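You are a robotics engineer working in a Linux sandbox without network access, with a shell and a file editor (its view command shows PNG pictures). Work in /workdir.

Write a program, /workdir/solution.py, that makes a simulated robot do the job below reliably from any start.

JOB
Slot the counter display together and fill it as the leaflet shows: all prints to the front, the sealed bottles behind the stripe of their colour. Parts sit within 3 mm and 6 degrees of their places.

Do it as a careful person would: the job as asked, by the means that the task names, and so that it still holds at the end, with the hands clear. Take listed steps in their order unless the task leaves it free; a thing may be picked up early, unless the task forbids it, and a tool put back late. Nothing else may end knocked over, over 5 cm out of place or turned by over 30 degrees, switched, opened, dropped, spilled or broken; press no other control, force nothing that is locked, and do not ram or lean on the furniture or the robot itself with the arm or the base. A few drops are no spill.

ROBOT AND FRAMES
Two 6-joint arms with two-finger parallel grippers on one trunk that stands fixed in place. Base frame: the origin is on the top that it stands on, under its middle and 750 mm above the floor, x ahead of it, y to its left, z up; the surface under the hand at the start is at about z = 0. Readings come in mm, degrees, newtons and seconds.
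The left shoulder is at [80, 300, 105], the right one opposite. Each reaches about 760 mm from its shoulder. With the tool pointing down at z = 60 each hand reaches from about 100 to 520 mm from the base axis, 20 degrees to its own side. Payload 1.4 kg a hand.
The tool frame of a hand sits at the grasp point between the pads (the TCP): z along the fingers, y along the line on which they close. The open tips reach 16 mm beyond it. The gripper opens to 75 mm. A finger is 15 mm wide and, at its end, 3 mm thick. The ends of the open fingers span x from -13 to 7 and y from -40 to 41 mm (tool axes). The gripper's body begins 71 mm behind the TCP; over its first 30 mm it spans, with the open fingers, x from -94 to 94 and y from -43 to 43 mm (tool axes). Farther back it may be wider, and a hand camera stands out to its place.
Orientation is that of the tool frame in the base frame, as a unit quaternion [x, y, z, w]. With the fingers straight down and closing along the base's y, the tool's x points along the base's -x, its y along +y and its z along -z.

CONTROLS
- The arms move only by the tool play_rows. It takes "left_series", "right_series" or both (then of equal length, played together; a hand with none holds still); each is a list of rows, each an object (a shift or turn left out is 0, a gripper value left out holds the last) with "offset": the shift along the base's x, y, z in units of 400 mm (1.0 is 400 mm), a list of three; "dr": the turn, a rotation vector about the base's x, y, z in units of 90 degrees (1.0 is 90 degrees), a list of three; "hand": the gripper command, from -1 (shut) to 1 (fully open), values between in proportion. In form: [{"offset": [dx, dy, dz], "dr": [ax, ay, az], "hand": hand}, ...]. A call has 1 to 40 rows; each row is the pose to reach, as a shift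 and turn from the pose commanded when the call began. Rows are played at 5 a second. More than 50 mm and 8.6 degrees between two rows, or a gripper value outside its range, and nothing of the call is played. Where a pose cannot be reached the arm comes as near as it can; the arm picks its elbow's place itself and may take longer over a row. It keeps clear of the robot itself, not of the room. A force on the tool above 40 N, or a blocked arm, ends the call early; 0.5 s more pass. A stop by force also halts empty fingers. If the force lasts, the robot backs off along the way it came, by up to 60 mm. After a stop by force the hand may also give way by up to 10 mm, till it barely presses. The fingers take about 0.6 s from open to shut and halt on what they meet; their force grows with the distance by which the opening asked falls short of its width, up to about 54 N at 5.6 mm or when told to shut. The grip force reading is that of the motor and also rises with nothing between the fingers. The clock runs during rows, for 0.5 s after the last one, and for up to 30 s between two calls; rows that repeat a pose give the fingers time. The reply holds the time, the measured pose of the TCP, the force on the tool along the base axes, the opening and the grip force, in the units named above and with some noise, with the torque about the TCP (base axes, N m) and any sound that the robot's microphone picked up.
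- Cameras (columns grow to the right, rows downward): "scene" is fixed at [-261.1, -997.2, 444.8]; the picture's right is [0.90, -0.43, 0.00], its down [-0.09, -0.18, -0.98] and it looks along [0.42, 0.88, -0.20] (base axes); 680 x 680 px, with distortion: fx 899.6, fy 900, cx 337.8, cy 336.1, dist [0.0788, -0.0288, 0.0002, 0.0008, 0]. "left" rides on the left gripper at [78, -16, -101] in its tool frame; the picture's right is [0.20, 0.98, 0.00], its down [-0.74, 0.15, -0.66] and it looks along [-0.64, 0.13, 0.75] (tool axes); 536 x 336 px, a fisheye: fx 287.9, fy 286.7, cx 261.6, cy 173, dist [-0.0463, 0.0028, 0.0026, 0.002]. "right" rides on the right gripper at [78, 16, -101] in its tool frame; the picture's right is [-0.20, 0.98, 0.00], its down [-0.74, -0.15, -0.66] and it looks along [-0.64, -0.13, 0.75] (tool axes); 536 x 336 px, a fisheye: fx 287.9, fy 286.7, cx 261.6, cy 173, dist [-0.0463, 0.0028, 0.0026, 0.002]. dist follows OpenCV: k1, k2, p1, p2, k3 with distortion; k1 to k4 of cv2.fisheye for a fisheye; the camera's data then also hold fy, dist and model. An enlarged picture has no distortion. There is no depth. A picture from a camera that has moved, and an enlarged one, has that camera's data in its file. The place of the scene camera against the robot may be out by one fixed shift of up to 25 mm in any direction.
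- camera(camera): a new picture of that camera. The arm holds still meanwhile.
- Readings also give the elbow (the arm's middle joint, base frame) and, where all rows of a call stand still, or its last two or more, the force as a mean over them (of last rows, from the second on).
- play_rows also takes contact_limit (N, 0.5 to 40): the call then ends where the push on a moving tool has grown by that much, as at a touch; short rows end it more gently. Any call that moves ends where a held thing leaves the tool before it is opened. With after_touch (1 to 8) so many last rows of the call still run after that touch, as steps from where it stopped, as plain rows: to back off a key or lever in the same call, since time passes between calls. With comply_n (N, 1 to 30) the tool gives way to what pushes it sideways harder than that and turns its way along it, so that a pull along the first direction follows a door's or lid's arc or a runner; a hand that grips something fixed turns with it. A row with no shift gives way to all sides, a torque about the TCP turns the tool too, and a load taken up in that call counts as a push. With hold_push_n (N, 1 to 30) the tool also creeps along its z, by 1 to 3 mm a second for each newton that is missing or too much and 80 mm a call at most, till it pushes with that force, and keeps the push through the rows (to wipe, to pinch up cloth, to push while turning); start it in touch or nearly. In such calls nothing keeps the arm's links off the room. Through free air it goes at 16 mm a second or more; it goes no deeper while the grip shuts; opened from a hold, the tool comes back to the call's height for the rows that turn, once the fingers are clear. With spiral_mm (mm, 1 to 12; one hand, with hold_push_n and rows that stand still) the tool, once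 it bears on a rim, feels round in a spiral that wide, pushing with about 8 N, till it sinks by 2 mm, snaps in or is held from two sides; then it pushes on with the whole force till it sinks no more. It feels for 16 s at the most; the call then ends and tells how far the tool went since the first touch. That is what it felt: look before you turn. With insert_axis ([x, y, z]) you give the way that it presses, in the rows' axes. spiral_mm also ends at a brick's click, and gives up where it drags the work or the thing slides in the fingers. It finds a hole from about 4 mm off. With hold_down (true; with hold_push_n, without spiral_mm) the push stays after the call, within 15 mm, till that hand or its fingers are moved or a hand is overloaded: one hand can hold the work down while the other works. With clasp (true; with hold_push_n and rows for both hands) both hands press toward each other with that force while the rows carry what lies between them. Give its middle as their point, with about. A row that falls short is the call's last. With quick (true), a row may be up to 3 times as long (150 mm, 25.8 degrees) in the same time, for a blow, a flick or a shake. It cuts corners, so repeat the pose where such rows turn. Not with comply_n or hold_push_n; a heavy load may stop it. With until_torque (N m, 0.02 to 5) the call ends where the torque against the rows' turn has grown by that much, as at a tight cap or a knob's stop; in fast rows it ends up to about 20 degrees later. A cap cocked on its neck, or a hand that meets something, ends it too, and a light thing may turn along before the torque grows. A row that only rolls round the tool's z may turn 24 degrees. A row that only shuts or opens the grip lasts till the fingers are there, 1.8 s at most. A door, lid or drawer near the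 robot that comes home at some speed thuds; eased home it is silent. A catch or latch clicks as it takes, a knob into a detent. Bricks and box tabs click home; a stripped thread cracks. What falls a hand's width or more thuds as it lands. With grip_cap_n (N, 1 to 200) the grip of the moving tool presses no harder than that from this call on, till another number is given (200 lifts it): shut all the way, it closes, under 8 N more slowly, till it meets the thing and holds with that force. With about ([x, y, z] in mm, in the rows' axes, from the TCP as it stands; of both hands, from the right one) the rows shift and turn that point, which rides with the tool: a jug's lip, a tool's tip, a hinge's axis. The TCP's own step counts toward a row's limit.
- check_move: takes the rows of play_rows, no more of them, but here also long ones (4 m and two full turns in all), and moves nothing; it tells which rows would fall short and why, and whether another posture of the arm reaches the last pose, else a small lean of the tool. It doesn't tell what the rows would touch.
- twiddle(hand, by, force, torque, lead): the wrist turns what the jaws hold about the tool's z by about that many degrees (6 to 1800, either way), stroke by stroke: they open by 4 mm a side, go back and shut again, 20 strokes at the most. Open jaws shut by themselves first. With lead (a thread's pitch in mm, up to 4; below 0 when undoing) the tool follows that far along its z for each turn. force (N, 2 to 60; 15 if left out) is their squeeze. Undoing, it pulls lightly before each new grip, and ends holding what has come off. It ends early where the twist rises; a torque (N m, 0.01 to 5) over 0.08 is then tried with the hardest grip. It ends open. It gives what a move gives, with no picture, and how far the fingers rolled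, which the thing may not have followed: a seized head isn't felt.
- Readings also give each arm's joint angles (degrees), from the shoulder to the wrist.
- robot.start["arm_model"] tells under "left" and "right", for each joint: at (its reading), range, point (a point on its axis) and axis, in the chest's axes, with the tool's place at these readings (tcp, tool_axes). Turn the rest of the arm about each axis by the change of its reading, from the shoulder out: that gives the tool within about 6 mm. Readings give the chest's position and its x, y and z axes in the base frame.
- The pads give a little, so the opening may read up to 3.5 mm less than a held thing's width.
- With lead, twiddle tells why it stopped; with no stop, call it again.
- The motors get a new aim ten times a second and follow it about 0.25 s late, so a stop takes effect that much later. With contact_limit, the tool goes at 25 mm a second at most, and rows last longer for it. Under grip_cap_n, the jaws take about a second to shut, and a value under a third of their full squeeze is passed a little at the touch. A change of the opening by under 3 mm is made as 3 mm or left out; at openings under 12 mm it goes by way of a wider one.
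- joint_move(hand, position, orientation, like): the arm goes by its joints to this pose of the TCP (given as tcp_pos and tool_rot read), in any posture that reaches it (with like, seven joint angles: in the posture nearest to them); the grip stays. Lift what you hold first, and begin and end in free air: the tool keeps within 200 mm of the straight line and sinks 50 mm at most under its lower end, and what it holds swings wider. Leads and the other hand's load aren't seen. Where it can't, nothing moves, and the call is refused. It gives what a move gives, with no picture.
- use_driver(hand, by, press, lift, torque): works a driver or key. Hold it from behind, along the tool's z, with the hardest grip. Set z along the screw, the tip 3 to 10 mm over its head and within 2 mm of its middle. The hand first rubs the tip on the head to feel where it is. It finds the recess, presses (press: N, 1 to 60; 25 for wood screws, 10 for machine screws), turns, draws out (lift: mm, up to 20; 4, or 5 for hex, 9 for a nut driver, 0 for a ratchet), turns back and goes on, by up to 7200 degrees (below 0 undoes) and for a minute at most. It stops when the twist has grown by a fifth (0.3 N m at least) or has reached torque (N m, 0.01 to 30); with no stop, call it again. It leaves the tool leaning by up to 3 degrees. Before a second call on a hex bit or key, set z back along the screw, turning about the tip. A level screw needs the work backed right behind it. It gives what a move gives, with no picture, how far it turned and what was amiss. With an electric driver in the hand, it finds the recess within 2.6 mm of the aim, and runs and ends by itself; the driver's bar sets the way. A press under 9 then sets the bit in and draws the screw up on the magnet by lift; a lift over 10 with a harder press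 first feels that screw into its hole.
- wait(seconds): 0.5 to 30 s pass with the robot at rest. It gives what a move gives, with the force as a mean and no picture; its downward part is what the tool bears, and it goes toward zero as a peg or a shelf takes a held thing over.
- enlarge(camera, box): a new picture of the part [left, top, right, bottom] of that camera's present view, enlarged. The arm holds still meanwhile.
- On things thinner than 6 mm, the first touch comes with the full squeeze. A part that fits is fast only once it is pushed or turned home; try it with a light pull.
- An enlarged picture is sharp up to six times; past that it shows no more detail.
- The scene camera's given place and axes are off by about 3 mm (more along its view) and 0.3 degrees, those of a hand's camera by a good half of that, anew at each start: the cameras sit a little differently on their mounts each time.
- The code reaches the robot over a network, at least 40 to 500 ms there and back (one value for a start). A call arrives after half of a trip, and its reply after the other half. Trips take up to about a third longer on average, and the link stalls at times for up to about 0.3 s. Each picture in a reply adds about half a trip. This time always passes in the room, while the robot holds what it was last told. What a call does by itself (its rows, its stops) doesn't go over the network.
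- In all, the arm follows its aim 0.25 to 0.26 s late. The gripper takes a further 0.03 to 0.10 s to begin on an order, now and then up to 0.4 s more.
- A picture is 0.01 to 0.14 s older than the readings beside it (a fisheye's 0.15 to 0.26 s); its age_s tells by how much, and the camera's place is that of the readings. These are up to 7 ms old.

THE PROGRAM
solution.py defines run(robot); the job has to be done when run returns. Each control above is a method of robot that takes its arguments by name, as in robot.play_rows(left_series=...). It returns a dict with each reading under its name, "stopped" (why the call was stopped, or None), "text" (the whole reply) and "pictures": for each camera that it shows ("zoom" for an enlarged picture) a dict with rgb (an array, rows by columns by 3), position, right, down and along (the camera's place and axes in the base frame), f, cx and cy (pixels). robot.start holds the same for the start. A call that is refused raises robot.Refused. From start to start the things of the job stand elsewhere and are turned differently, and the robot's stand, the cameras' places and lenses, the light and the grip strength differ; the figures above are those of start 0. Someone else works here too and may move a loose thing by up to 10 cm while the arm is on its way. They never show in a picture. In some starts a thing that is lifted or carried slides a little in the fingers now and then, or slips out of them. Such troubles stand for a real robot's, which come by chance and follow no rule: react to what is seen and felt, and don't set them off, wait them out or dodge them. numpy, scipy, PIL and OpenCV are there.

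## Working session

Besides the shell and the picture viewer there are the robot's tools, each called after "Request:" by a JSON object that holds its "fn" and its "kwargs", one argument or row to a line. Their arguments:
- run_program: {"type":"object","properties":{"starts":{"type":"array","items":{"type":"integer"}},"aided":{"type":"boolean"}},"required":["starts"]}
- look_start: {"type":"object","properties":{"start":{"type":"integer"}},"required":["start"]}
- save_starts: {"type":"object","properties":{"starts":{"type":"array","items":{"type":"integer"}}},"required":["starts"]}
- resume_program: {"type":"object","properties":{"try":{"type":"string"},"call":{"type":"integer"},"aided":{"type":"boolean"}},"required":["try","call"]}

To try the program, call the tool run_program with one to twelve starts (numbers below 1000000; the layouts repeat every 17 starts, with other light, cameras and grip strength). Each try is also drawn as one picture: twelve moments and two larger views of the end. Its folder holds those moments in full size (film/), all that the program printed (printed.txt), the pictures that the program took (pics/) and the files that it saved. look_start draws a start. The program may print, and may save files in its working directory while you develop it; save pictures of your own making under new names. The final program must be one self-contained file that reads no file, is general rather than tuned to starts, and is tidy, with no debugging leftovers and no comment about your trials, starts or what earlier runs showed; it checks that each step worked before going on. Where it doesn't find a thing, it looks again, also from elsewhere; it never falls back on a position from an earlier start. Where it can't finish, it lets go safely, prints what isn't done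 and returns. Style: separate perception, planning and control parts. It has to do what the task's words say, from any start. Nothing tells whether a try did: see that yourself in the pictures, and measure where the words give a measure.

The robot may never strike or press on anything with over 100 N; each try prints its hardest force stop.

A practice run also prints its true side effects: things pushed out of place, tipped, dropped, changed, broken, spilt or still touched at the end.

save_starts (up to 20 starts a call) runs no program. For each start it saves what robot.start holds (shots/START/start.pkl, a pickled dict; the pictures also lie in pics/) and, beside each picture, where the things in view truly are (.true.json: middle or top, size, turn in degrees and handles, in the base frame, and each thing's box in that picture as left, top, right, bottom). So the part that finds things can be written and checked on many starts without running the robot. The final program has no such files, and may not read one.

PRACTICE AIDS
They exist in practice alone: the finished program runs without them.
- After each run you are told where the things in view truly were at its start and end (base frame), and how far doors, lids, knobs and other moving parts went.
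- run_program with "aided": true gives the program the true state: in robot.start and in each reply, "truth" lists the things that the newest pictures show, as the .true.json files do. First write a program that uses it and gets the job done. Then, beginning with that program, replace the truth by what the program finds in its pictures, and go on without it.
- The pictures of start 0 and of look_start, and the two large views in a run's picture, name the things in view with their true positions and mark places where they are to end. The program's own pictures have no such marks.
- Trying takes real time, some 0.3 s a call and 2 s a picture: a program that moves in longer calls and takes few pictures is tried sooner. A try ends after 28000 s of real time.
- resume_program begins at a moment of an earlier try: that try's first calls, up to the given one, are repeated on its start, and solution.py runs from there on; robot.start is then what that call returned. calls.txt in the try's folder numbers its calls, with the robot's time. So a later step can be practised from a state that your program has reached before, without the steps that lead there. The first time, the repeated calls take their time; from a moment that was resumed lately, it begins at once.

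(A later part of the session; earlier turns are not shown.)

```bash
cd /workdir; tail -n 3 /tmp/rp122.log; tail -n 3 /tmp/rp133.log; awk '/PIC 505/{p=1} p' /tmp/rp/trace.txt | cut -c1-210 | head -120; echo =======; awk '/PIC 590/{p=1} p' /tmp/rp2/trace.txt | cut -c1-210 | head -120; cat dev/hooks.py
```

```text
                               ^^^^^^^^^^^^^^^^^^^^^^^^^^^^^^^^^^^^^^^^^^^^^^^^^^^^^^^^^^^^
RuntimeError: end of replay at /workdir/runs/038_start122/pics/562_zoom.png (asked left)

                               ^^^^^^^^^^^^^^^^^^^^^^^^^^^^^^^^^^^^^^^^^^^^^^^^^^^^^^^^^^^^
RuntimeError: end of replay at /workdir/runs/038_start133/pics/642_zoom.png (asked left)

  PIC 505_left.png = call 33
  fit 33 base [290.7 240.6  -2.3   0.3  -0.    0.2] 7 0.80
  move 34 r [362. 199. 251.] miss [-0. -0. -0. -0.  0. -0.] dq [0. 0. 0. 0. 0. 0.] sag [ 0.1  0.7 -0.8  0.5 -0.3 -0.2]
  PIC 509_left.png = call 35
  best_of 35 sign 30 0.81 play 8 [-16.   -9.9  -0.1   0.5   5.5   3.4]
  move 36 l [428. 313. 151.] miss [-0.9  1.7  1.1 -0.2 -0.2  0.1] dq [-0.4 -0.4  0.2 -0.  -0.2 -0.3] sag [-0.   0.1 -0.2  0.1 -0.  -0.1]
  PIC 512_left.png = call 37
  fit 37 base [292.2 241.   -1.    0.5   0.2   0.2] 7 0.47
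  best_of 37 base 5 0.48 play 4 [ 0.1  0.   0.1  0.  -0.   0. ]
  best_of 37 sign 1 0.22 play 1.5 [-0.7 -0.7  0.  -0.   0.1  0.1]
  best_of 37 sign 1 0.21 play 6 [-1.3 -0.5  0.6 -0.   0.3  0.1]
  best_of 37 sign 6 0.21 play 6 [ 20.3  -2.3 -11.9  -0.5  -6.8   0.2]
    at [-16.3   5.4  92.3 -17.1  13.3  79.8] rot [0.5 5.6 3.5] hand [ 42.   12.5 159.6  94.2  -2.7 149.8] F [-0.4  0.  -0.1]
  move 38 r [365. 197. 232.] miss [-0. -0.  0.  0. -0. -0.] dq [0. 0. 0. 0. 0. 0.] sag [ 0.1  0.7 -0.8  0.5 -0.3 -0.2]
  PIC 515_zoom.png = call 39
  fit 39 base [292.9 240.9  -1.    0.6   0.1   0.1] 7 0.47
  best_of 39 base 5 0.47 play 4 [-0. -0.  0. -0.  0. -0.]
  best_of 39 sign 1 0.33 play 1.5 [ 1.  -1.4  4.8 -0.1 -0.1  0. ]
  best_of 39 sign 1 0.33 play 6 [ 1.8 -2.1  3.1 -0.2 -0.  -0.1]
    at [ 1.  12.6 66.6  1.  12.6 66.9] rot [-0.1 -0.1  0. ] hand [ 40.6  13.2 154.8  94.2  -2.8 149.9] F [-0.4  0.  -0.1]
  move 40 r [359. 218. 226.] miss [-0.6 -1.2 -0.1  0.4 -0.2 -0.1] dq [0. 0. 0. 0. 0. 0.] sag [ 0.1  0.7 -0.8  0.5 -0.3 -0.2]
  PIC 518_zoom.png = call 41
  fit 41 base [292.9 241.   -0.9   0.6   0.1   0.2] 7 0.44
  best_of 41 base 5 0.44 play 4 [-0. -0.  0. -0.  0. -0.]
  best_of 41 sign 1 0.19 play 1.5 [ 0.7  0.6  0.5  0.  -0.1 -0.1]
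  best_of 41 sign 1 0.20 play 6 [ 2.1 -0.1  0.7 -0.  -0.2  0.1]
  best_of 41 sign 6 0.27 play 6 [  1.1   0.3 -10.2  -0.   -0.2  -0.2]
    at [-3.4  5.3 52.  -4.   5.  64.6] rot [-0.8 -5.6 -0.2] hand [ 40.2  12.6 154.2  94.4  -2.7 149.9] F [-0.4  0.  -0.1]
  move 42 r [359. 220. 207.] miss [-0. -0. -0. -0.  0.  0.] dq [0. 0. 0. 0. 0. 0.] sag [ 0.1  0.7 -0.8  0.5 -0.3 -0.2]
  PIC 521_zoom.png = call 43
  fit 43 base [292.9 241.2  -1.    0.5   0.1   0.2] 7 0.41
  best_of 43 base 5 0.41 play 4 [-0. -0. -0. -0.  0. -0.]
  best_of 43 sign 1 0.15 play 1.5 [ 0.3 -0.7  1.4 -0.1 -0.   0.1]
  best_of 43 sign 1 0.22 play 6 [ 3.1 -0.9  2.7 -0.1  0.8  0.3]
  best_of 43 sign 6 0.22 play 6 [ 3.1 -0.9  2.7 -0.1  0.8  0.3]
    at [-3.9  3.8 33.4 -4.6  4.2 46.9] rot [-1.1 -6.   0.1] hand [ 40.6  13.2 152.8  94.5  -2.8 149.8] F [-0.4  0.  -0.1]
  FELT [43.7 -2.6  6.4]
  PIC 522_left.png = call 44
  fit 44 base [292.5 241.4  -1.1   0.6   0.2   0.2] 7 0.47
  best_of 44 base 5 0.47 play 4 [-0.  -0.  -0.1 -0.   0.   0. ]
  best_of 44 sign 1 0.14 play 1.5 [-0.1  0.2 -0.4  0.   0.   0. ]
  best_of 44 sign 1 0.23 play 6 [ 3.5  0.7  1.1 -0.   0.   0. ]
  best_of 44 sign 6 0.23 play 6 [ 3.5  0.7  1.1 -0.   0.   0. ]
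    at [-6.6  5.7 38.6 -7.3  6.1 52.1] rot [-1.  -6.   0.1] hand [ 40.5  13.  153.6  94.4  -3.  149.9] F [-0.4  0.  -0.1]
  move 45 r [356. 212. 216.] miss [-0. -0. -0. -0.  0. -0.] dq [0. 0. 0. 0. 0. 0.] sag [ 0.1  0.7 -0.8  0.5 -0.3 -0.2]
  PIC 526_zoom.png = call 46
  fit 46 base [292.9 241.1  -0.8   0.5   0.2   0.2] 7 0.44
  best_of 46 base 5 0.44 play 4 [-0. -0. -0.  0.  0. -0.]
  best_of 46 sign 1 0.17 play 1.5 [ 0.2 -0.1  0.1  0.  -0.1  0. ]
  best_of 46 sign 1 0.18 play 6 [ 1.7 -0.  -0.7  0.  -0.8  0.1]
  best_of 46 sign 6 0.23 play 6 [18.1 -0.7 -3.1 -0.5 -6.  -0.1]
    at [ 1.2  2.9 48.   0.5  3.2 61.7] rot [-1.  -6.1  0.1] hand [ 40.6  13.  153.   94.5  -2.9 149.7] F [-0.4  0.  -0.1]
  move 47 r [353. 210. 211.] miss [-0. -0. -0. -0.  0.  0.] dq [0. 0. 0. 0. 0. 0.] sag [ 0.1  0.7 -0.8  0.5 -0.3 -0.2]
  PIC 530_zoom.png = call 48
  fit 48 base [293.1 241.2  -0.6   0.5   0.1   0.3] 7 0.44
  best_of 48 base 5 0.45 play 4 [ 0.  0.  0.  0. -0.  0.]
  best_of 48 sign 1 0.14 play 1.5 [ 0.7  0.6  1.1 -0.1  0.1 -0.2]
  best_of 48 sign 1 0.15 play 6 [ 1.4  0.3  0.3 -0.   0.2 -0. ]
  best_of 48 sign 6 0.17 play 6 [ 24.6  -2.4 -12.5  -0.5  -8.1   0.1]
    at [ 3.1  0.8 44.8  2.4  0.7 58. ] rot [-1.1 -5.9 -0.1] hand [ 39.7  12.1 151.6  94.4  -2.9 149.8] F [-0.4  0.  -0.1]
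  move 49 r [352. 211. 210.] miss [ 0.  0.  0.  0. -0. -0.] dq [0. 0. 0. 0. 0. 0.] sag [ 0.1  0.7 -0.8  0.5 -0.3 -0.2]
  PIC 535_zoom.png = call 50
  fit 50 base [293.1 241.2  -0.6   0.5   0.1   0.3] 7 0.44
  best_of 50 base 5 0.45 play 4 [ 0.  0.  0.  0. -0.  0.]
  best_of 50 sign 1 0.18 play 1.5 [ 1.4  1.4 -0.1  0.1 -0.2 -0.2]
  best_of 50 sign 1 0.17 play 6 [ 2.5  0.2  0.3 -0.  -0.2 -0. ]
  best_of 50 sign 6 0.19 play 6 [20.8 -0.1 -4.6 -0.3 -7.8 -0.2]
    at [ 3.9  1.5 43.3  3.1  1.4 57.3] rot [-0.9 -6.2 -0.1] hand [ 38.8  11.2 151.6  94.7  -2.6 149.7] F [-0.4  0.  -0.1]
  move 51 r [351. 212. 210.] miss [ 0.  0.  0.  0. -0.  0.] dq [0. 0. 0. 0. 0. 0.] sag [ 0.1  0.7 -0.8  0.5 -0.3 -0.2]
  PIC 539_zoom.png = call 52
  fit 52 base [293.3 241.2  -0.7   0.5   0.1   0.3] 7 0.43
  best_of 52 base 5 0.44 play 4 [ 0.   0.   0.1  0.  -0.   0. ]
  best_of 52 sign 1 0.19 play 1.5 [ 1.   0.5  1.7 -0.1  0.  -0.1]
  best_of 52 sign 1 0.19 play 6 [ 1.2  0.   0.5 -0.1  0.2 -0.2]
  best_of 52 sign 6 0.20 play 6 [ 24.6  -1.8 -12.5  -0.4  -8.1   0.2]
    at [ 3.3  0.7 45.3  2.6  0.6 58.7] rot [-1.1 -6.  -0.1] hand [ 37.7  10.3 150.   94.7  -2.6 149.9] F [-0.4  0.  -0.1]
  move 53 r [351. 213. 190.] miss [-0. -0.  0.  0. -0.  0.] dq [0. 0. 0. 0. 0. 0.] sag [ 0.1  0.7 -0.8  0.5 -0.3 -0.2]
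  PIC 543_zoom.png = call 54
  fit 54 base [293.4 241.2  -0.5   0.5   0.1   0.3] 7 0.45
  best_of 54 base 5 0.46 play 4 [ 0.  0.  0.  0. -0.  0.]
  best_of 54 sign 1 0.11 play 1.5 [ 0.3  0.6 -0.3  0.  -0.  -0. ]
  best_of 54 sign 1 0.19 play 6 [ 3.4  0.7  0.3 -0.  -0.1 -0.1]
  best_of 54 sign 6 0.20 play 6 [ 5.7 -1.2 -7.5 -0.1 -0.1  0.2]
    at [ 2.9  0.6 25.2  2.2  0.8 38.7] rot [-1. -6.  0.] hand [ 37.5   9.9 150.1  94.8  -2.5 149.9] F [-0.4  0.  -0.1]
  GATE sign 42 calls 8
  move 55 r [350. 215. 194.] miss [-0. -0. -0. -0.  0. -0.] dq [0. 0. 0. 0. 0. 0.] sag [ 0.1  0.7 -0.8  0.5 -0.3 -0.2]
  PIC 547_zoom.png = call 56
  fit 56 base [293.4 241.3  -0.5   0.5   0.1   0.3] 7 0.44
  best_of 56 base 5 0.45 play 4 [ 0.  0.  0.  0. -0.  0.]
  best_of 56 sign 1 0.15 play 1.5 [-0.5  0.8 -2.1  0.1  0.  -0. ]
  best_of 56 sign 1 0.14 play 6 [-1.   1.1 -1.   0.1  0.  -0.1]
  best_of 56 sign 6 0.16 play 6 [-18.9   1.   -4.5   0.4   6.7  -0.1]
    at [ 0.3  0.8 26.9 -0.4  0.9 40.3] rot [-0.9 -6.   0. ] hand [ 37.9   9.4 152.1  94.7  -2.3 149.9] F [-0.4  0.  -0.1]
  move 57 r [350. 215. 196.] miss [-0. -0. -0. -0.  0. -0.] dq [0. 0. 0. 0. 0. 0.] sag [ 0.1  0.7 -0.8  0.5 -0.3 -0.2]
  PIC 550_zoom.png = call 58
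  fit 58 base [293.2 241.1  -0.7   0.4   0.1   0.3] 7 0.39
  best_of 58 base 5 0.40 play 4 [ 0.1  0.   0.1  0.  -0.   0. ]
  best_of 58 sign 1 0.07 play 1.5 [ 0.3 -0.   0.6 -0.  -0.  -0. ]
  best_of 58 sign 1 0.11 play 6 [-0.5  0.6 -0.4  0.   0.  -0.1]
  best_of 58 sign 6 0.14 play 6 [-17.7   0.9  -4.9   0.4   6.3   0. ]
    at [ 0.8 -0.  29.7  0.1  0.2 43.2] rot [-1. -6.  0.] hand [ 37.7   9.4 151.7  94.9  -2.4 149.9] F [-0.4  0.  -0.1]
  move 59 r [347. 200. 181.] miss [-0. -0.  0.  0. -0. -0.] dq [0. 0. 0. 0. 0. 0.] sag [ 0.1  0.7 -0.8  0.5 -0.3 -0.2]
  PIC 554_zoom.png = call 60
  fit 60 base [293.2 241.1  -0.7   0.4   0.1   0.3] 7 0.38
  best_of 60 base 5 0.39 play 4 [ 0.  0.  0. -0. -0.  0.]
  best_of 60 sign 1 0.07 play 1.5 [-0.1 -0.2  0.4 -0.   0.   0. ]
  best_of 60 sign 1 0.08 play 6 [-2.   0.1  0.8 -0.   1.1 -0. ]
  best_of 60 sign 6 0.14 play 6 [ 21.4  -0.3 -13.8  -0.4  -6.8  -0.1]
    at [-0.6 -0.3 24.4 -0.6 -0.2 24.4] rot [-0.  0.  0.] hand [ 37.7   9.7 151.3  94.9  -2.4 149.9] F [-0.4  0.  -0.1]
  GATE sign 34 calls 6
  move 61 r [347. 200. 152.] miss [ 0.  0.  0.  0. -0. -0.] dq [0. 0. 0. 0. 0. 0.] sag [ 0.1  0.7 -0.8  0.5 -0.3 -0.2]
  PIC 558_zoom.png = call 62
  fit 62 base [293.2 241.1  -0.7   0.4   0.1   0.3] 7 0.44
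  best_of 62 base 5 0.45 play 4 [ 0.  0.  0. -0. -0.  0.]
  best_of 62 sign 1 0.11 play 1.5 [-0.1  0.   0.8 -0.   0.1 -0. ]
  best_of 62 sign 1 0.10 play 6 [ 3.3  0.4  2.1  0.1 -0.6 -0. ]
  best_of 62 sign 6 0.19 play 6 [23.2  0.2 -3.1 -0.3 -7.3 -0.2]
    at [-0.1  0.1 -4.1 -0.1  0.  -4.3] rot [-0.   0.1 -0. ] hand [ 37.6   9.4 150.6  94.8  -2.5 150. ] F [-0.4  0.  -0.1]
  move 63 r [347. 200. 155.] miss [-0.  0.  0.  0. -0.  0.] dq [ 0.  0.  0. -0.  0. -0.] sag [ 0.1  0.7 -0.8  0.5 -0.3 -0.2]
  move 65 r [347. 140. 175.] miss [ 0.  0.  0.  0. -0.  0.] dq [0. 0. 0. 0. 0. 0.] sag [ 0.1  0.7 -0.8  0.5 -0.3 -0.2]
=======
  PIC 590_left.png = call 33
  fit 33 base [292.6 241.1  -1.5   0.3  -0.   -0.4] 7 0.70
  move 34 r [364. 200. 252.] miss [-0. -0. -0. -0.  0.  0.] dq [0. 0. 0. 0. 0. 0.] sag [ 0.1  0.4 -0.5  0.6 -0.2 -0.2]
  PIC 594_left.png = call 35
  best_of 35 sign 30 0.75 play 8 [  4.7   8.2 -13.2  -0.5  -1.   -0.6]
  move 36 l [428. 314. 153.] miss [-1.3  0.3  3.2  0.4 -4.3 -0.3] dq [-0.   0.  -0.8  1.   0.  -0.5] sag [-0.2  0.4 -0.6 -0.1 -0.2 -0.5]
  PIC 596_left.png = call 37
  fit 37 base [294.1 242.7  -0.8   0.3   0.2  -0.3] 7 0.48
  best_of 37 base 5 0.48 play 4 [0.  0.  0.1 0.  0.  0. ]
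  best_of 37 sign 1 0.67 play 1.5 [-0.7 -0.7 -0.8  0.   0.1  0.2]
  best_of 37 sign 1 0.70 play 6 [-0.5 -0.7 -0.4  0.1 -0.5  0.2]
    at [ 3.8 27.9 71.   3.7 27.  73.1] rot [-0.5 -0.9 -0.4] hand [  40.4   -5.6  168.9 -104.     0.8 -146.1] F [0.8 0.  0.5]
  move 38 r [349. 201. 242.] miss [ 0.  0. -0. -0.  0.  0.] dq [0. 0. 0. 0. 0. 0.] sag [ 0.1  0.4 -0.5  0.6 -0.2 -0.2]
  PIC 600_zoom.png = call 39
  fit 39 base [294.8 242.3  -0.2   0.3   0.1  -0.2] 7 0.44
  best_of 39 base 5 0.44 play 4 [ 0.  0.  0.  0. -0.  0.]
  best_of 39 sign 1 0.43 play 1.5 [-1.2 -1.3  0.5 -0.1  0.2  0.3]
  best_of 39 sign 1 0.45 play 6 [-3.8 -0.4  2.7 -0.1  0.2 -0.1]
    at [-1.2 12.4 62.7 -1.2 13.  62.3] rot [-0.1  0.2  0.3] hand [  40.9   -4.9  167.8 -104.     1.  -146.5] F [0.8 0.  0.5]
  move 40 r [343. 222. 241.] miss [-0. -0. -0. -0.  0.  0.] dq [0. 0. 0. 0. 0. 0.] sag [ 0.1  0.4 -0.5  0.6 -0.2 -0.2]
  PIC 603_zoom.png = call 41
  fit 41 base [294.8 242.4  -0.2   0.3   0.1  -0.2] 7 0.48
  best_of 41 base 5 0.48 play 4 [-0. -0. -0. -0.  0.  0.]
  best_of 41 sign 1 0.71 play 1.5 [ 2.4  1.3 -0.9  0.3 -0.8 -0.3]
  best_of 41 sign 1 0.71 play 6 [ 3.2  0.9 -2.1  0.1 -1.3 -0.2]
    at [-1.5  6.1 49.5 -2.4  5.6 64.7] rot [-0.6 -6.8 -0.3] hand [  41.1   -5.   168.3 -105.     0.3 -145.7] F [0.8 0.  0.5]
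  move 42 r [343. 222. 222.] miss [ 0.  0. -0. -0.  0. -0.] dq [ 0.  0.  0.  0.  0. -0.] sag [ 0.1  0.4 -0.5  0.6 -0.2 -0.2]
  PIC 605_zoom.png = call 43
  fit 43 base [295.  242.4  -0.3   0.2   0.   -0.1] 7 0.38
  best_of 43 base 5 0.39 play 4 [ 0.  0.  0.  0. -0.  0.]
  best_of 43 sign 1 0.46 play 1.5 [ 0.9  2.9 -1.2  0.2 -0.1 -0.1]
  best_of 43 sign 1 0.59 play 6 [-1.   3.9 -3.5  0.3 -0.  -0.5]
    at [-4.6  8.9 28.4 -5.3  8.  41.9] rot [-0.7 -6.  -0.5] hand [  42.4   -7.4  171.6 -104.9   -0.7 -145.5] F [0.8 0.  0.5]
  FELT [42.9 -4.7  1.4]
  PIC 606_left.png = call 44
  fit 44 base [294.9 242.9   0.1   0.2   0.   -0.1] 7 0.46
  best_of 44 base 5 0.46 play 4 [-0.1 -0.  -0.  -0.   0.  -0. ]
  best_of 44 sign 1 0.56 play 1.5 [ 0.5 -0.1  0.8 -0.1  0.  -0.3]
  best_of 44 sign 1 0.56 play 6 [ 0.6 -0.1  0.5  0.   0.2 -0.3]
    at [-8.9 11.8 39.9 -9.6 10.1 53.3] rot [-0.7 -6.  -0.8] hand [  42.3   -7.3  170.5 -104.7   -0.8 -145.3] F [0.8 0.  0.5]
  move 45 r [337. 212. 230.] miss [ 0.  0. -0. -0.  0. -0.] dq [0. 0. 0. 0. 0. 0.] sag [ 0.1  0.4 -0.5  0.6 -0.2 -0.2]
  PIC 611_zoom.png = call 46
  fit 46 base [295.  242.6  -0.4   0.3   0.1  -0.1] 7 0.39
  best_of 46 base 5 0.40 play 4 [0. 0. 0. 0. 0. 0.]
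  best_of 46 sign 1 0.03 play 1.5 [ 0.3  0.3 -0.   0.  -0.  -0.1]
  best_of 46 sign 1 0.04 play 6 [ 6.5  0.1 -0.6  0.  -1.7 -0. ]
  best_of 46 sign 6 0.60 play 6 [  3.8   5.9 -12.    0.3  -1.4  -0.2]
    at [ 6.3  8.9 34.9  5.2  8.7 51.4] rot [-0.7 -7.4 -0.1] hand [  42.3  -12.3  182.1 -106.3   -1.4 -144. ] F [0.8 0.  0.5]
  move 47 r [332. 213. 241.] miss [-0. -0. -0. -0.  0.  0.] dq [0. 0. 0. 0. 0. 0.] sag [ 0.1  0.4 -0.5  0.6 -0.2 -0.2]
  PIC 614_zoom.png = call 48
  fit 48 base [294.8 242.7  -0.5   0.3   0.1  -0.2] 7 0.48
  best_of 48 base 5 0.49 play 4 [-0. -0. -0. -0.  0. -0.]
  best_of 48 sign 1 0.67 play 1.5 [-0.3  0.4  1.  -0.   0.  -0.2]
  best_of 48 sign 1 0.67 play 6 [-0.7  0.6  1.7 -0.   0.  -0.2]
    at [ 0.6  3.6 49.  -0.1  3.5 62.4] rot [-1.  -6.  -0.1] hand [  42.6  -12.6  181.3 -106.2   -1.4 -143.9] F [0.8 0.  0.5]
  move 49 r [329. 211. 236.] miss [ 0.  0. -0. -0.  0. -0.] dq [0. 0. 0. 0. 0. 0.] sag [ 0.1  0.4 -0.5  0.6 -0.2 -0.2]
  PIC 618_zoom.png = call 50
  fit 50 base [294.9 242.6  -0.4   0.3   0.1  -0.1] 7 0.49
  best_of 50 base 5 0.49 play 4 [ 0. -0.  0. -0. -0.  0.]
  best_of 50 sign 1 0.68 play 1.5 [ 0.7  0.4  2.9  0.  -0.1  0.1]
  best_of 50 sign 1 0.68 play 6 [ 0.6  0.4  3.  -0.  -0.1  0.1]
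    at [ 2.9  0.4 46.4  2.1  0.8 60. ] rot [-1.  -6.1  0.1] hand [  42.1  -13.   178.2 -106.3   -1.4 -144. ] F [0.8 0.  0.5]
  move 51 r [328. 211. 215.] miss [ 0.  0. -0. -0.  0. -0.] dq [ 0.  0.  0.  0.  0. -0.] sag [ 0.1  0.4 -0.5  0.6 -0.2 -0.2]
  PIC 620_zoom.png = call 52
  fit 52 base [295.1 242.7  -0.3   0.3   0.1  -0.1] 7 0.48
  best_of 52 base 5 0.48 play 4 [-0.  0. -0. -0.  0.  0.]
  best_of 52 sign 1 0.59 play 1.5 [ 1.3 -0.   3.1 -0.1 -0.1  0.1]
  best_of 52 sign 1 0.69 play 6 [ 2.2 -0.5  7.6 -0.1 -0.1  0.2]
    at [ 3.5 -0.1 28.7  2.8  0.3 42.3] rot [-1.1 -6.1  0.1] hand [  40.9  -13.3  174.9 -106.4   -1.3 -143.9] F [0.8 0.  0.5]
  GATE sign 42 calls 4
  move 53 r [328. 214. 215.] miss [-0. -0. -0. -0.  0.  0.] dq [0. 0. 0. 0. 0. 0.] sag [ 0.1  0.4 -0.5  0.6 -0.2 -0.2]
  PIC 625_zoom.png = call 54
  fit 54 base [295.  242.8  -0.4   0.3   0.1  -0.1] 7 0.47
  best_of 54 base 5 0.47 play 4 [ 0. -0.  0. -0.  0.  0.]
  best_of 54 sign 1 0.57 play 1.5 [ 2.3  0.7  1.8 -0.1 -0.2 -0.3]
  best_of 54 sign 1 0.66 play 6 [ 6.1 -1.3 10.9 -0.2 -0.4  0.4]
    at [ 2.7  1.1 30.9  2.   0.6 44.7] rot [-1.  -6.2 -0.3] hand [  39.3  -13.9  173.1 -106.4   -1.5 -143.5] F [0.8 0.  0.5]
  move 55 r [327. 216. 213.] miss [ 0.  0. -0. -0.  0. -0.] dq [0. 0. 0. 0. 0. 0.] sag [ 0.1  0.4 -0.5  0.6 -0.2 -0.2]
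  PIC 627_zoom.png = call 56
  fit 56 base [295.1 242.7  -0.3   0.3   0.1  -0.1] 7 0.48
  best_of 56 base 5 0.48 play 4 [-0. -0. -0.  0.  0. -0.]
  best_of 56 sign 1 0.69 play 1.5 [ 2.7 -0.2  6.2 -0.2 -0.1  0. ]
  best_of 56 sign 1 0.70 play 6 [ 3.2 -0.4  5.2 -0.1 -0.   0.1]
    at [ 2.7 -0.1 35.4  1.9  0.2 49.1] rot [-1.2 -6.1  0.1] hand [  36.8  -14.4  166.7 -106.5   -1.2 -143.3] F [0.8 0.  0.5]
  move 57 r [327. 217. 206.] miss [ 0.  0. -0. -0.  0.  0.] dq [0. 0. 0. 0. 0. 0.] sag [ 0.1  0.4 -0.5  0.6 -0.2 -0.2]
  PIC 631_zoom.png = call 58
  fit 58 base [295.1 242.8  -0.3   0.3   0.1  -0.1] 7 0.48
  best_of 58 base 5 0.48 play 4 [ 0.  0.  0.  0. -0. -0.]
  best_of 58 sign 1 0.61 play 1.5 [ 1.1  0.5  0.4 -0.  -0.1 -0.1]
  best_of 58 sign 1 0.61 play 6 [ 1.8  0.1  1.5  0.  -0.1  0. ]
    at [ 1.6  0.6 29.5  0.9  0.6 43.1] rot [-1.  -6.1 -0.1] hand [  36.   -14.7  166.2 -106.5   -1.3 -143.2] F [0.8 0.  0.5]
  move 59 r [323. 201. 191.] miss [ 0.  0. -0. -0.  0.  0.] dq [0. 0. 0. 0. 0. 0.] sag [ 0.1  0.4 -0.5  0.6 -0.2 -0.2]
  PIC 635_zoom.png = call 60
  fit 60 base [295.1 242.8  -0.2   0.3   0.   -0.1] 7 0.50
  best_of 60 base 5 0.50 play 4 [-0. -0. -0.  0.  0. -0.]
  best_of 60 sign 1 0.27 play 1.5 [ 0.3 -1.6  3.  -0.1 -0.   0.1]
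  best_of 60 sign 1 0.72 play 6 [ 9.9 -2.1  1.2  0.  -4.7  1.2]
    at [ 9.6 -3.5 19.9  9.2 -0.7 30.5] rot [ 0.  -4.7  1.2] hand [  39.3  -13.2  162.2 -112.9   -0.1 -139.5] F [0.8 0.  0.5]
  GATE sign 34 calls 8
  move 61 r [325. 198. 158.] miss [ 0.  0. -0. -0.  0.  0.] dq [0. 0. 0. 0. 0. 0.] sag [ 0.1  0.4 -0.5  0.6 -0.2 -0.2]
  PIC 638_zoom.png = call 62
  fit 62 base [295.4 242.7  -0.    0.3   0.   -0.1] 7 0.46
  best_of 62 base 5 0.46 play 4 [ 0.  0.  0.  0. -0.  0.]
  best_of 62 sign 1 0.25 play 1.5 [-0.8  0.5  0.   0.1  0.   0.5]
  best_of 62 sign 1 0.53 play 6 [ 7.4 -0.2 -2.9  0.1 -4.4  0.6]
  best_of 62 sign 6 0.53 play 6 [ 7.4 -0.2 -2.9  0.1 -4.4  0.6]
    at [-0.8 -0.1 -4.9 -0.8  1.1 -5. ] rot [0.1 0.  0.5] hand [  39.7  -14.1  162.  -113.2    0.2 -139.9] F [0.8 0.  0.5]
  move 63 r [324. 197. 162.] miss [ 0.  0.  0.  0. -0. -0.] dq [0. 0. 0. 0. 0. 0.] sag [ 0.1  0.4 -0.5  0.6 -0.2 -0.2]
  move 65 r [324. 137. 182.] miss [ 0.  0.  0.  0. -0. -0.] dq [0. 0. 0. 0. 0. 0.] sag [ 0.1  0.4 -0.5  0.6 -0.2 -0.2]
Traceback (most recent call last):
  File "sol", line 2049, in f
  File "sol", line 1701, in fit_sign
  File "sol", line 1614, in put_in
  File "sol", line 1953, in g
  File "sol", line 1597, in sits
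  File "sol", line 1344, in look
  File "sol", line 1921, in call
  File "/workdir/dev/replay2.py", line 48, in camera
    def camera(s,camera): return s.give(camera)
                                 ~~~~~~^^^^^^^^


# ---------------- development hooks (not part of the final program) ----------------
import pickle, traceback, time as _time, base64, os
np.set_printoptions(precision=1, suppress=True, linewidth=200)
LOG = []
RESUME = globals().get('RESUME'); STOP = globals().get('STOP')
class Recorder:
    def __init__(s, robot, first=0):
        s._r = robot; s.start = robot.start; s.Refused = robot.Refused; s.n = first; s.last = robot.start
        LOG.append(('start', s.n, {}, s._strip(robot.start)))
    def _strip(s, r):
        r = dict(r); r['pictures'] = {k: {a: b for a, b in v.items() if a != 'rgb'} for k, v in r.get('pictures', {}).items()}; return r
    def truth(s, things):
        things = things.get('things', things) if isinstance(things, dict) else things
        try:
            line = '; '.join('%s %s y%s t%s' % (_ab(t['name']), ','.join('%g' % v for v in t.get('centre', ())), t.get('yaw'), t.get('tilt')) for t in things)
        except Exception: line = str(things)[:300]
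        _tr.write('%d %s\n' % (s.n, line)); _tr.flush()
    def __getattr__(s, name):
        def call(**kw):
            if s.n >= globals().get('LIMIT', 1e9): raise RuntimeError('limit')
            s.n += 1
            r = getattr(s._r, name)(**kw)
            for p in r.get('pictures', {}).values(): p['call'] = s.n
            LOG.append((name, s.n, kw, s._strip(r)))
            if 'time_s' in r: s.last = r
            if r.get('stopped'): say('  STOPPED', s.n, r['stopped'], r['text'][:200])
            if 'truth' in r: s.truth(r['truth'])
            for k in r:
                if 'reach' in k or 'sound' in k or 'slip' in k: say('  NOTE', s.n, k, r[k])
            return r
        return call
_out = open('trace.txt', 'w'); _tr = open('truth.txt', 'w')
def say(*a):
    print(*a, file=_out); _out.flush()
_view_init = View.__init__
def _vi(s, picture):
    _view_init(s, picture); s.call = picture.get('call', 0)
View.__init__ = _vi
def _state(t):
    return dict(name=t.name, pose=t.pose, home=t.home, offset=t.offset, play=t.play, carrier=None if t.carrier is None else t.carrier.name,
                opening=2 * (np.abs(t.shape.solids[1].corners[:, 1]).max() - 27.5) if t.name == 'gripper' else None)
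_fit = fit
def _ab(n): return ''.join(w[0] for w in n.split()) if ' ' in n else n
def fit(view, things, others, reaches):
    before = [_state(t) for t in things]
    q = _fit(view, things, others, reaches)
    LOG.append(('fit', view.call, dict(camera=view.pose, before=before, after=[_state(t) for t in things], others=[_state(t) for t in others], reaches=reaches), q))
    if not _quiet: say('  fit', view.call, things[0].name, six_of(things[0].pose), len(things), '%.2f' % q)
    return q
def _wrap(cls, name, after):
    f = getattr(cls, name, None)
    if f is None: return
    def g(self, *a, **k):
        r = f(self, *a, **k); after(self, r, *a, **k); return r
    setattr(cls, name, g)
def _watched(job, r, arm, part, *a, **k):
    P = job.place_of(part); holder = job.right if part.carrier is job.right.hand else job.left
    say('    at', (apply(P, part.foot) - part.foot).ravel(), 'rot', six_of(P)[3:], 'hand', six_of(inverse(part.pose) @ holder.tool @ pose(np.diag([-1., 1, -1]))), 'F', np.array(ROBOT.last[holder.side + '_contact_force']))
_wrap(Job, 'watch', _watched)
_best_of = Scene.best_of
def best_of(sc, view, things, guesses, play, *a):
    global _quiet; _quiet = True; part = things[0]
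    r = _best_of(sc, view, things, guesses, play, *a); _quiet = False
    say('  best_of', view.call, _ab(part.name), len(guesses), '%.2f' % r, 'play %g' % play[0], six_of(inverse(part.seat) @ part.offset) if part.carrier is sc.base else six_of(inverse(guesses[0]) @ part.offset)); return r
Scene.best_of = best_of; _quiet = False
_wrap(Gripper, 'note_plane', lambda h, r, *a: say('    plane', np.array(h.planes[-1])[[1, 3, 5]].round(2).tolist(), np.median(h.planes, 0)[[1, 3, 5]].round(2).tolist()))
_wrap(Job, 'sits', lambda job, r, part, *a: say('  SITS', _ab(part.name), r))
_wrap(Job, 'feel_post', lambda job, r, arm, sign: say('  FELT', sign.seat[:3, 3]))
_wrap(Scene, 'note_lean', lambda sc, r, *a: say('  LEAN', r))
_wrap(Scene, 'note_stripes', lambda sc, r, *a: say('  stripes', r, sc.stripes))
_wrap(Scene, 'find', lambda sc, r, view, root, near=False: say('  FIND', 'near' * near, root.name, r, six_of(root.pose)))
_search = search
def search(*a):
    r = _search(*a); say('    search', six_of(r[0]), '%.2f' % r[1]); return r
_pass_gate = Job.pass_gate
def pass_gate(job, arm, part, slot, within):
    n = ROBOT.n; _pass_gate(job, arm, part, slot, within); say('  GATE', _ab(part.name), '%.0f' % (slot.inside[2, 3] + 10), 'calls', ROBOT.n - n)
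Job.pass_gate = pass_gate
_wrap(Arm, 'move', lambda arm, r, *g, **k: say('  move', ROBOT.n, arm.side[0], arm.tool[:3, 3].round(), 'miss', difference(arm.tool, g[-1]), 'dq', (arm.angles - arm.wanted).round(1), 'sag', arm.sag))
_wrap(Arm, 'grip', lambda arm, r, *g, **k: say('  grip', ROBOT.n, arm.side[0], arm.opening, np.array(ROBOT.last[arm.side + '_contact_force'])))
_wrap(Job, 'calibrate', lambda job, r, arm, *g, **k: say('  calibrated', arm.kinematics.errors, six_of(job.base.pose), six_of(job.rack.pose)))
_wrap(Scene, 'note_bottles', lambda sc, r, *a: say('  bottles', [(b.kind, b.waist.round().tolist()) for b in sc.bottles if b.carrier is None]))
_wrap(Scene, 'follow_bottle', lambda sc, r, *a: say('    slide %.1f' % r))
_righting = righting
def righting(*a):
    r = _righting(*a); say('  RIGHTING', [(six_of(g), w, six_of(p)) for g, w, p in r]); return r
_read_print = read_print
def read_print(view, bottle, others):
    r = _read_print(view, bottle, others); say('    print %.1f doubt %.2f yaw %.1f' % (*r, yaw_of(bottle.pose) + r[0])); return r
_spot = spot_bottles
def spot_bottles(*a):
    r = _spot(*a); say('    spots', len(a[2]), ' '.join('%s%.2f(%d,%d%s)' % (k[0], s, p[0], p[1], '' if t[2, 2] > .5 else ' h%d' % np.degrees(np.arctan2(t[1, 2], t[0, 2]))) for s, k, p, t in r[:9])); return r
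def _seats(job):
    pass
def _things(job):
    return [job.base, job.rack, job.left.hand, job.right.hand] + job.scene.parts()
def _save(job, k):
    T = _things(job)
    d = dict(new=1, free=job.free_places, white=job.scene.white, stripes=job.scene.stripes, loads=[a.load and T.index(a.load) for a in (job.left, job.right)], step=k, call=ROBOT.n, start=START, bottles=[b.kind for b in job.scene.bottles],
             things=[(None if t.carrier is None else T.index(t.carrier), {a: b for a, b in vars(t).items() if a not in ('shape', 'carrier')}) for t in T],
             arms=[dict({a: b for a, b in vars(arm).items() if isinstance(b, (np.ndarray, float, list))}, errors=arm.kinematics.errors) for arm in (job.left, job.right)],
             job={a: b for a, b in vars(job).items() if isinstance(b, (np.ndarray, float, int))})
    pickle.dump(d, open('ck%d.pkl' % k, 'wb'))
def _load(job, d, reply):
    job.scene.bottles[:] = [Bottle(c) for c in d['bottles']]
    T = _things(job)
    for t, (c, v) in zip(T, d['things']):
        vars(t).update({a: b for a, b in v.items() if a in ('home', 'offset', 'play', 'planes', 'taken') or t in job.scene.bottles}); t.carrier = None if c is None else T[c]
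    for arm, v in zip((job.left, job.right), d['arms']):
        v = dict(v); v.setdefault('tip', np.eye(4)); arm.kinematics.set_errors(v.pop('errors')); vars(arm).update(v)
        if np.linalg.norm((arm.aim - arm.read_pose(reply))[:3, 3]) > 15: arm.aim = arm.read_pose(reply); arm.angles = np.array(reply[arm.side + '_joint angles'])[JOINTS]
        arm.take(reply)
    for arm in (job.left, job.right):
        if 'new' not in d:
            for t in T:
                if t.carrier is arm.hand: t.home = t.offset = inverse(arm.tool) @ arm.camera @ t.offset
        arm.taken_from = (job.rack, job.boards['sign'].in_rack, IN_RACK)
        arm.load = ([t for t in T if t.carrier is arm.hand] + [None])[0]
        if arm.load is not None and arm.taken_at is None: arm.load_opening = arm.opening; arm.taken_at = arm.tool
    job.scene.stripes = dict((k, v) if isinstance(k, str) else (v, k) for k, v in d.get('stripes', {}).items()); job.free_places = d.get('free', [np.r_[p, 3.] for p in globals().get('FREE', [])])
    vars(job).update(d['job']); job.scene.white = d.get('white', np.array([160., 165, 160]))
DROP = globals().get('DROP', {}); DROP_TOL = globals().get('DROP_TOL', .55)
_take = Job.take_bottle
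def take_bottle(job, bottle):
    r = _take(job, bottle); k = sum(b.carrier is job.base for b in job.scene.bottles)
    if DROP.pop('random', None):
        g = np.random.default_rng(int(abs(sum(START['left_tcp_pos']) + sum(START['right_tcp_pos'])) * 10)); DROP[int(g.integers(6))] = (50, float(g.integers(-9, 9) * 20), 30)
    drops = next((v for p, v in DROP.items() if isinstance(p, tuple) and np.abs(np.subtract(p, START['left_tcp_pos'][:3] + START['right_tcp_pos'][:3])).max() < DROP_TOL), DROP)
    if r and k in drops:
        h, heading, tip = drops.pop(k); arm = job.left; c = arm.tool[:3, 3]; arm.tip = np.eye(4)
        R = shift(*c) @ pose(turn(turn(Z * heading) @ Y * tip)) @ shift(*-c)
        arm.move(shift(z=h) @ R @ arm.tool, step=15); say('  DROPPING', ROBOT.n, k, h, heading, tip)
        arm.load = None; arm.set_fingers(45); bottle.put(*arm.taken_from); arm.move(shift(z=30) @ arm.tool); raise Slipped('dropped for practice')
    return r
Job.take_bottle = take_bottle
if globals().get('FAIL'):
    _lower = Job.lower
    def lower(job, arm, part, plan):
        if FAIL in part.name: raise Stuck('given up for practice')
        return _lower(job, arm, part, plan)
    Job.lower = lower
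_steps = Job.steps
def _dev_steps(job):
    steps = _steps(job); first = 0
    if RESUME:
        _load(job, CK, NOW); first = CK['step'] + 1
    def wrapped(k, name, step):
        def f():
            say('STEP', k, name, 'call', ROBOT.n, 't', ROBOT.last['time_s'])
            try: step()
            except Trouble as e: say('  TROUBLE', ROBOT.n, repr(e)); raise
            except Exception: say(traceback.format_exc()); raise
            _save(job, k); _seats(job)
        return f
    return [(name, wrapped(k, name, step)) for k, (name, step) in enumerate(steps)][first:STOP]
Job.steps = _dev_steps
_run = run
def run(robot):
    global ROBOT, START, CK, NOW
    ROBOT = Recorder(robot); NOW = START = robot.start
    if RESUME:
        CK = pickle.loads(base64.b64decode(RESUME)); START = CK['start']; ROBOT.start = dict(START, pictures={k: dict(v, rgb=v['rgb'] if v['rgb'] is not None else np.zeros(v['size'], np.uint8)) for k, v in START['pictures'].items()}); ROBOT.n = CK['call']
    START = dict(START, pictures={k: dict(v, rgb=None, size=v['rgb'].shape if v['rgb'] is not None else v['size']) for k, v in START['pictures'].items() if k != 'scene'})
    try: _run(ROBOT)
    except Exception: print(traceback.format_exc()[-600:])
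    say('END call', ROBOT.n, 't', ROBOT.last['time_s'], 'cpu', _time.process_time())
    pickle.dump(LOG, open('log.pkl', 'wb'))
```

```bash
cd /workdir; sed -n 1,114p src/5_scene.py; cat src/2_things.py | head -150
```

```text
FINE, COARSE = (1.2, 0.7, 0.4, 0.25, 0.2), (3.0, 2.2, 1.5, 1.0, 0.7, 0.4, 0.25, 0.2)
IN_RACK, STANDING, FALLEN = (2, 0.3, 0.1, 1.5, 0.1, 0.3), (5, 5, 2, 0.5, 0.5, 1), (2, 5, 5, 6, 2, 1)
LET_GO, ROUGHLY = (1.5, 0.7, 1.5, 2, 1.5, 0.7), (20, 20, 20, 5, 5, 5)
WORK_AREA = (170, 460), (-80, 420), (-28, -14, 0, 14, 28)

# The play of a held part about the grip, its play if it has slid, and how much better a slide has to agree.
Hold = namedtuple("Hold", "play slid margin")
BOARD_HOLD = Hold((0.7, 0.25, 0.7, 0.3, 0.4, 0.3), (1, 0.25, 4, 0.3, 3, 0.3), 0.06)
FIRST_HOLD = Hold((0.7, 0.5, 0.7, 0.6, 0.4, 0.6), (1, 0.5, 4, 0.6, 3, 0.6), 0.06)
SIGN_HOLD = Hold((1.5, 1.5, 4, 0.3, 0.5, 0.5), (6, 3, 6, 0.5, 3, 1), 0.1)
BOTTLE_HOLD = Hold((3, 1.5, 3, 1, 1.5, 1), (3, 1.5, 6, 2, 6, 2), 0.06)

# The slides that are tried: each a turn about the grip, a drop and, if any, a shift along the part.
SHORT_SLIDES = [(0, 0), (0, 3), (0, 6), (0, -3), (4, 2), (-4, 2), (8, 0)]
SHORT_SLIDES += [(0, drop, along) for drop in (-4, 0, 4) for along in (-4, 4)]
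LONG_SLIDES = [(angle, drop) for angle in (0, -7, 7) for drop in (0, 10)]
BOTTLE_SLIDES = [(angle, drop) for angle in (0, -7, 7) for drop in (0, 8, 16, 24)]
SIGN_SLIDES = [(angle, drop) for angle in (0, -6, 6) for drop in (-4, 8, 20, 32, 44)]


def slid(offset, slides):
    """The offsets in the hand to which a part comes by these slides."""
    return [pose(turn(Y * angle)) @ offset @ shift(sum(along), 0, -drop) for angle, drop, *along in slides]


def over_display(point):
    """Whether a point, given from the base, lies over it."""
    return np.abs(point[:2]).max() < 95


def carry_along(part, was, now):
    """Moves a part on its carrier so that it stands against the pose now as it did against the pose was."""
    part.offset = inverse(part.carrier.pose) @ now @ inverse(was) @ part.pose


class Scene:
    """The things of the job, each where it was last seen."""

    def __init__(self, hands):
        self.base, self.rack, self.boards = Thing("base", base_shape()), Thing("rack", rack_shape()), kit()
        self.bottles, self.hands = [], hands
        self.white, self.stripes = np.array(WHITE, float), {}
        for board in self.boards.values():
            board.put(self.rack, board.in_rack, IN_RACK)

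    def parts(self):
        return list(self.boards.values()) + self.bottles

    def on(self, carrier):
        """A thing and the parts that it carries."""
        return [carrier] + [part for part in self.parts() if part.carrier is carrier]

    def frame(self, but=None):
        """The base and the boards on it."""
        return [thing for thing in self.on(self.base) if not isinstance(thing, Bottle) and thing is not but]

    def update(self, view, things, reaches=FINE):
        """Fits the things to a picture. Returns how well they agree with it."""
        others = [thing for thing in self.hands + [self.base, self.rack] + self.parts() if thing not in things]
        for thing in things:
            if thing.carrier is None:
                thing.home = thing.offset
        return fit(view, things, others, reaches)

    def best_of(self, view, things, guesses, play, reaches=FINE):
        """Fits the things from each guess of the first one's offset. Keeps the best fit and returns its agreement."""
        first, before, fits = things[0], [thing.offset for thing in things], []
        for guess in guesses:
            for thing, offset in zip(things, before):
                thing.offset = offset
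            first.put(first.carrier, guess, play)
            fits.append((self.update(view, things, reaches), [thing.offset for thing in things]))
        agreement, offsets = max(fits, key=lambda pair: pair[0])
        for thing, offset in zip(things, offsets):
            thing.offset = offset
        first.home = first.offset
        return agreement

    def refit(self, view, things, reaches=FINE):
        """Fits the base or the rack with parts on it; where they agree badly, from beside its place too."""
        start = things[0].offset
        agreement = self.update(view, things, reaches)
        if agreement < 0.6:
            guesses = [things[0].offset] + [start @ shift(*3 * axis) for axis in (X, -X, Y, -Y)]
            agreement = self.best_of(view, things, guesses, ON_TABLE, reaches)
        return agreement

    def follow(self, view, part, hold, start, trials, reaches):
        """Fits a held part to a picture from its offset start, and tries whether it has slid in the fingers.

        A trial, with its guesses and reaches, is made where the agreement is under its limit. Returns the agreement.
        """
        agreement = self.best_of(view, [part], [start], hold.play, reaches)
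        offset = part.offset
        for limit, guesses, reaches in trials:
            if agreement < limit:
                better = self.best_of(view, [part], guesses, hold.slid, reaches)
                if better > max(agreement + hold.margin, 0.4) and self.over_floor(part):
                    agreement, start, offset = better, part.offset, part.offset
        part.home, part.offset = start, offset
        return agreement

    def over_floor(self, part):
        """Whether a part is clear of what is under it: its seat, or beside the display the table."""
        foot = apply(inverse(self.base.pose) @ part.pose, part.foot)
        return foot[:, 2].min() > part.seat[2, 3] * over_display(foot.mean(axis=0)) - 4

    def follow_bottle(self, view, bottle, reaches):
        """Fits a held bottle to a picture. Returns by how much it has slid down in the fingers."""
        trials = (0.8, [bottle.offset], COARSE), (0.4, slid(bottle.taken, BOTTLE_SLIDES), COARSE)
        self.follow(view, bottle, BOTTLE_HOLD, bottle.offset, trials, reaches)
        self.note_print(view, bottle)
        return (inverse(bottle.offset) @ bottle.taken)[2, 3]

# ======================================================================================
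# The things of the job
# ======================================================================================

TABLE, WALL, GRIPPER = (60, 38, 20), (150, 155, 160), (35, 35, 38)
WHITE, PLATE = (190, 195, 190), (40, 45, 52)
KRAFT, TEAL, RACK, RAIL = (135, 110, 75), (20, 85, 90), (115, 85, 62), (75, 55, 38)
YELLOW, GREEN, PINK, PAPER = (170, 145, 20), (35, 115, 70), (140, 70, 115), (170, 172, 175)
LIQUID = (123, 113, 65)
BOTTLE_COLOURS = {"lemon": ((145, 121, 35), (117, 105, 76)),      # the label's bands, and the sprayer
                  "mint": ((72, 133, 90), (86, 113, 99)),
                  "rose": ((129, 76, 96), (115, 85, 100))}
PRINTS = {"lemon": "06711110864443056433457036322363085333840",    # the word's ink, 0 to 9, every 3 degrees
          "mint": "00000039443445802830853335701149211000000",
          "rose": "00001852247304632236402643453067333310000"}

FLOOR, TILE_TOP, POST_TOP = 12.0, 20.0, 52.0     # heights on the display's base
PITCH = 45.0                                     # from one bottle's cell to the next
ROWS, CELLS = (22.1, -22.5), 6                   # where the back and the front row stand, and how many bottles in all
RACK_FLOOR = 8.0
ON_TABLE = (4, 4, 4, 1, 1, 1)
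BOTTLE_HEIGHT, WAIST, LABEL_RADIUS = 120.5, 70.0, 19.35


class Thing:
    """A rigid thing that is carried by another, by a hand, or (carrier None) by the room.

    home is where it is expected on its carrier, play how far it may be from there (three shifts and three
    turns along its own axes), offset where it was last seen, and taken where it lay in the hand at the grip.
    misjudged is by how much the camera places a held part wrongly; its seat is moved by as much.
    """

    def __init__(self, name, shape):
        self.name, self.shape, self.taken, self.misjudged = name, shape, None, np.eye(4)
        self.put(None, np.eye(4), ON_TABLE)

    def put(self, carrier, home, play):
        self.carrier, self.home, self.offset, self.play = carrier, home, home, np.array(play, float)

    @property
    def pose(self):
        return self.offset if self.carrier is None else self.carrier.pose @ self.offset

    def stiffness(self):
        """The matrix that turns a small move of the thing into shares of its play. If held, it turns about the grip."""
        pivot = inverse(self.home)[:3, 3] * isinstance(self.carrier, Gripper)
        return carried_motion(shift(*pivot)) / self.play[:, None]


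class Gripper(Thing):
    """A hand, in the tool's frame. The boards that are seen in it show where the plane between its pads truly lies."""

    def __init__(self):
        super().__init__("gripper", None)
        self.planes = []

    @property
    def pads(self):
        """The pose of that plane in the tool's frame."""
        return small_pose(np.median(self.planes, axis=0)) if self.planes else np.eye(4)

    def note_plane(self, held):
        normal = held[:3, 1]
        self.planes.append((0, held[:3, 3] @ normal, 0, np.degrees(normal[2]), 0, -np.degrees(normal[0])))

    def flatten(self, held):
        """The nearest pose, in the tool's frame, at which a board lies flat between the pads."""
        held = inverse(self.pads) @ held
        squared = turn(np.degrees(np.cross(held[:3, 1], Y * np.sign(held[1, 1])))) @ held[:3, :3]
        return self.pads @ pose(squared, held[:3, 3] * (1, 0, 1))


class Board(Thing):
    """A board of the kit. Its x runs along it, its y through it and its z up from the middle of its foot."""

    squeeze = 200

    def __init__(self, name, solids, slot, seat, sag=0.0):
        super().__init__(name, Shape(solids, 2.0, 6))
        self.shape.by_tint = name != "sign"
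        self.length, self.thickness, self.height = np.ptp(self.shape.corners, axis=0)
        self.foot = np.array([-X, X]) * self.length / 2
        self.in_rack = pose(turn(Y * sag) @ turn(Z * -90), (slot_x(slot), 0, RACK_FLOOR))
        self.seat = flat_pose(*seat, FLOOR)


class Round(Shape):
    """A bottle's shape about its z, with the rings and flanks at which its colour changes."""

    def __init__(self, band, cap):
        def drum(profile, colour):
            angles = np.radians(np.arange(0, 360, 36))
            return Solid([(r * np.cos(a), r * np.sin(a), z) for r, z in profile for a in angles], colour)

        def tint(colour):
            return np.subtract(colour, np.mean(colour))

        super().__init__([drum(((21, 0), (21, 62)), LIQUID), drum(((21, 62), (12, 74)), LIQUID),
                          drum(((12.5, 74), (11, BOTTLE_HEIGHT)), cap)], 50.0)
        to_liquid = tint(LIQUID) - tint(band)
        self.rings = [(LABEL_RADIUS, 21.9, (3, 65), -to_liquid, 0.4), (LABEL_RADIUS, 25.05, (3, 65), -tint(band), 1),
                      (LABEL_RADIUS, 43.9, (3, 65), tint(band), 1), (LABEL_RADIUS, 53.3, (3, 65), to_liquid, 0.6),
                      (9.2, 75.7, (5, 65), tint(cap) - tint(LIQUID), 0.4), (6.55, 115.9, (95, 175), -tint(cap), 1)]
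        self.flanks = [(LABEL_RADIUS, (45, 53), -tint(band), 0.6), (LABEL_RADIUS, (26, 43), -np.array(PAPER), 0.4),
                       (10.7, (80, 92), -tint(cap), 0.5), (6.9, (102, 115), -tint(cap), 0.8)]


class Bottle(Thing):
    """A sealed bottle. Its z runs up from the middle of its foot, and its prints face along its x, both ways."""

    squeeze, thickness = 35, 19.5      # it is held by its clear cover

    def __init__(self, kind):
        super().__init__(kind + " bottle", Round(*BOTTLE_COLOURS[kind]))
        self.kind, self.seat = kind, None
        self.foot = np.array([-X, X]) * LABEL_RADIUS

    @property
    def lies(self):
        return self.pose[2, 2] < 0.7

    @property
    def waist(self):
        return apply(self.pose, WAIST * Z)


def lying(heading):
    """The pose, from the place under its waist, of a bottle that lies with its top toward a heading."""
    return flat_pose(0, 0, heading + 180, 22) @ pose(turn(-Y * 90)) @ shift(z=-WAIST)


def slot_x(slot):
    return -119.0 + 34.0 * slot


def base_shape():
    """The plate with its six tiles, its four corner posts and the ticket's holder."""
    solids = [box((-82, 62), (-85, 85), (0, FLOOR), PLATE, 2.0)]
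    for x in (-PITCH / 2, PITCH / 2):
        for y in (-PITCH, 0, PITCH):
            solids.append(box((x - 20.55, x + 20.55), (y - 20.55, y + 20.55), (FLOOR, TILE_TOP), WHITE, 1.1))
    pillars = (((37.45, 43.1), (60, 65.6)), ((42.4, 53.5), (64.85, 76.05)),
               ((37.45, 42.4), (70.45, 76.05)), ((47.95, 53.5), (60, 64.85)))
    for a in (-1, 1):
        for b in (-1, 1):
            solids += [box(a * np.array(xs), b * np.array(ys), (FLOOR, POST_TOP), WHITE, 1.0) for xs, ys in pillars]
        solids.append(box((-71 + 1.4 * a, -71 + 7.6 * a), (-31, 31), (FLOOR, TILE_TOP), WHITE, 1.0))
        solids.append(box((-74, -68), (26 * a, 32 * a), (FLOOR, TILE_TOP), WHITE, 1.0))
    return Shape(solids, 2.5)
```

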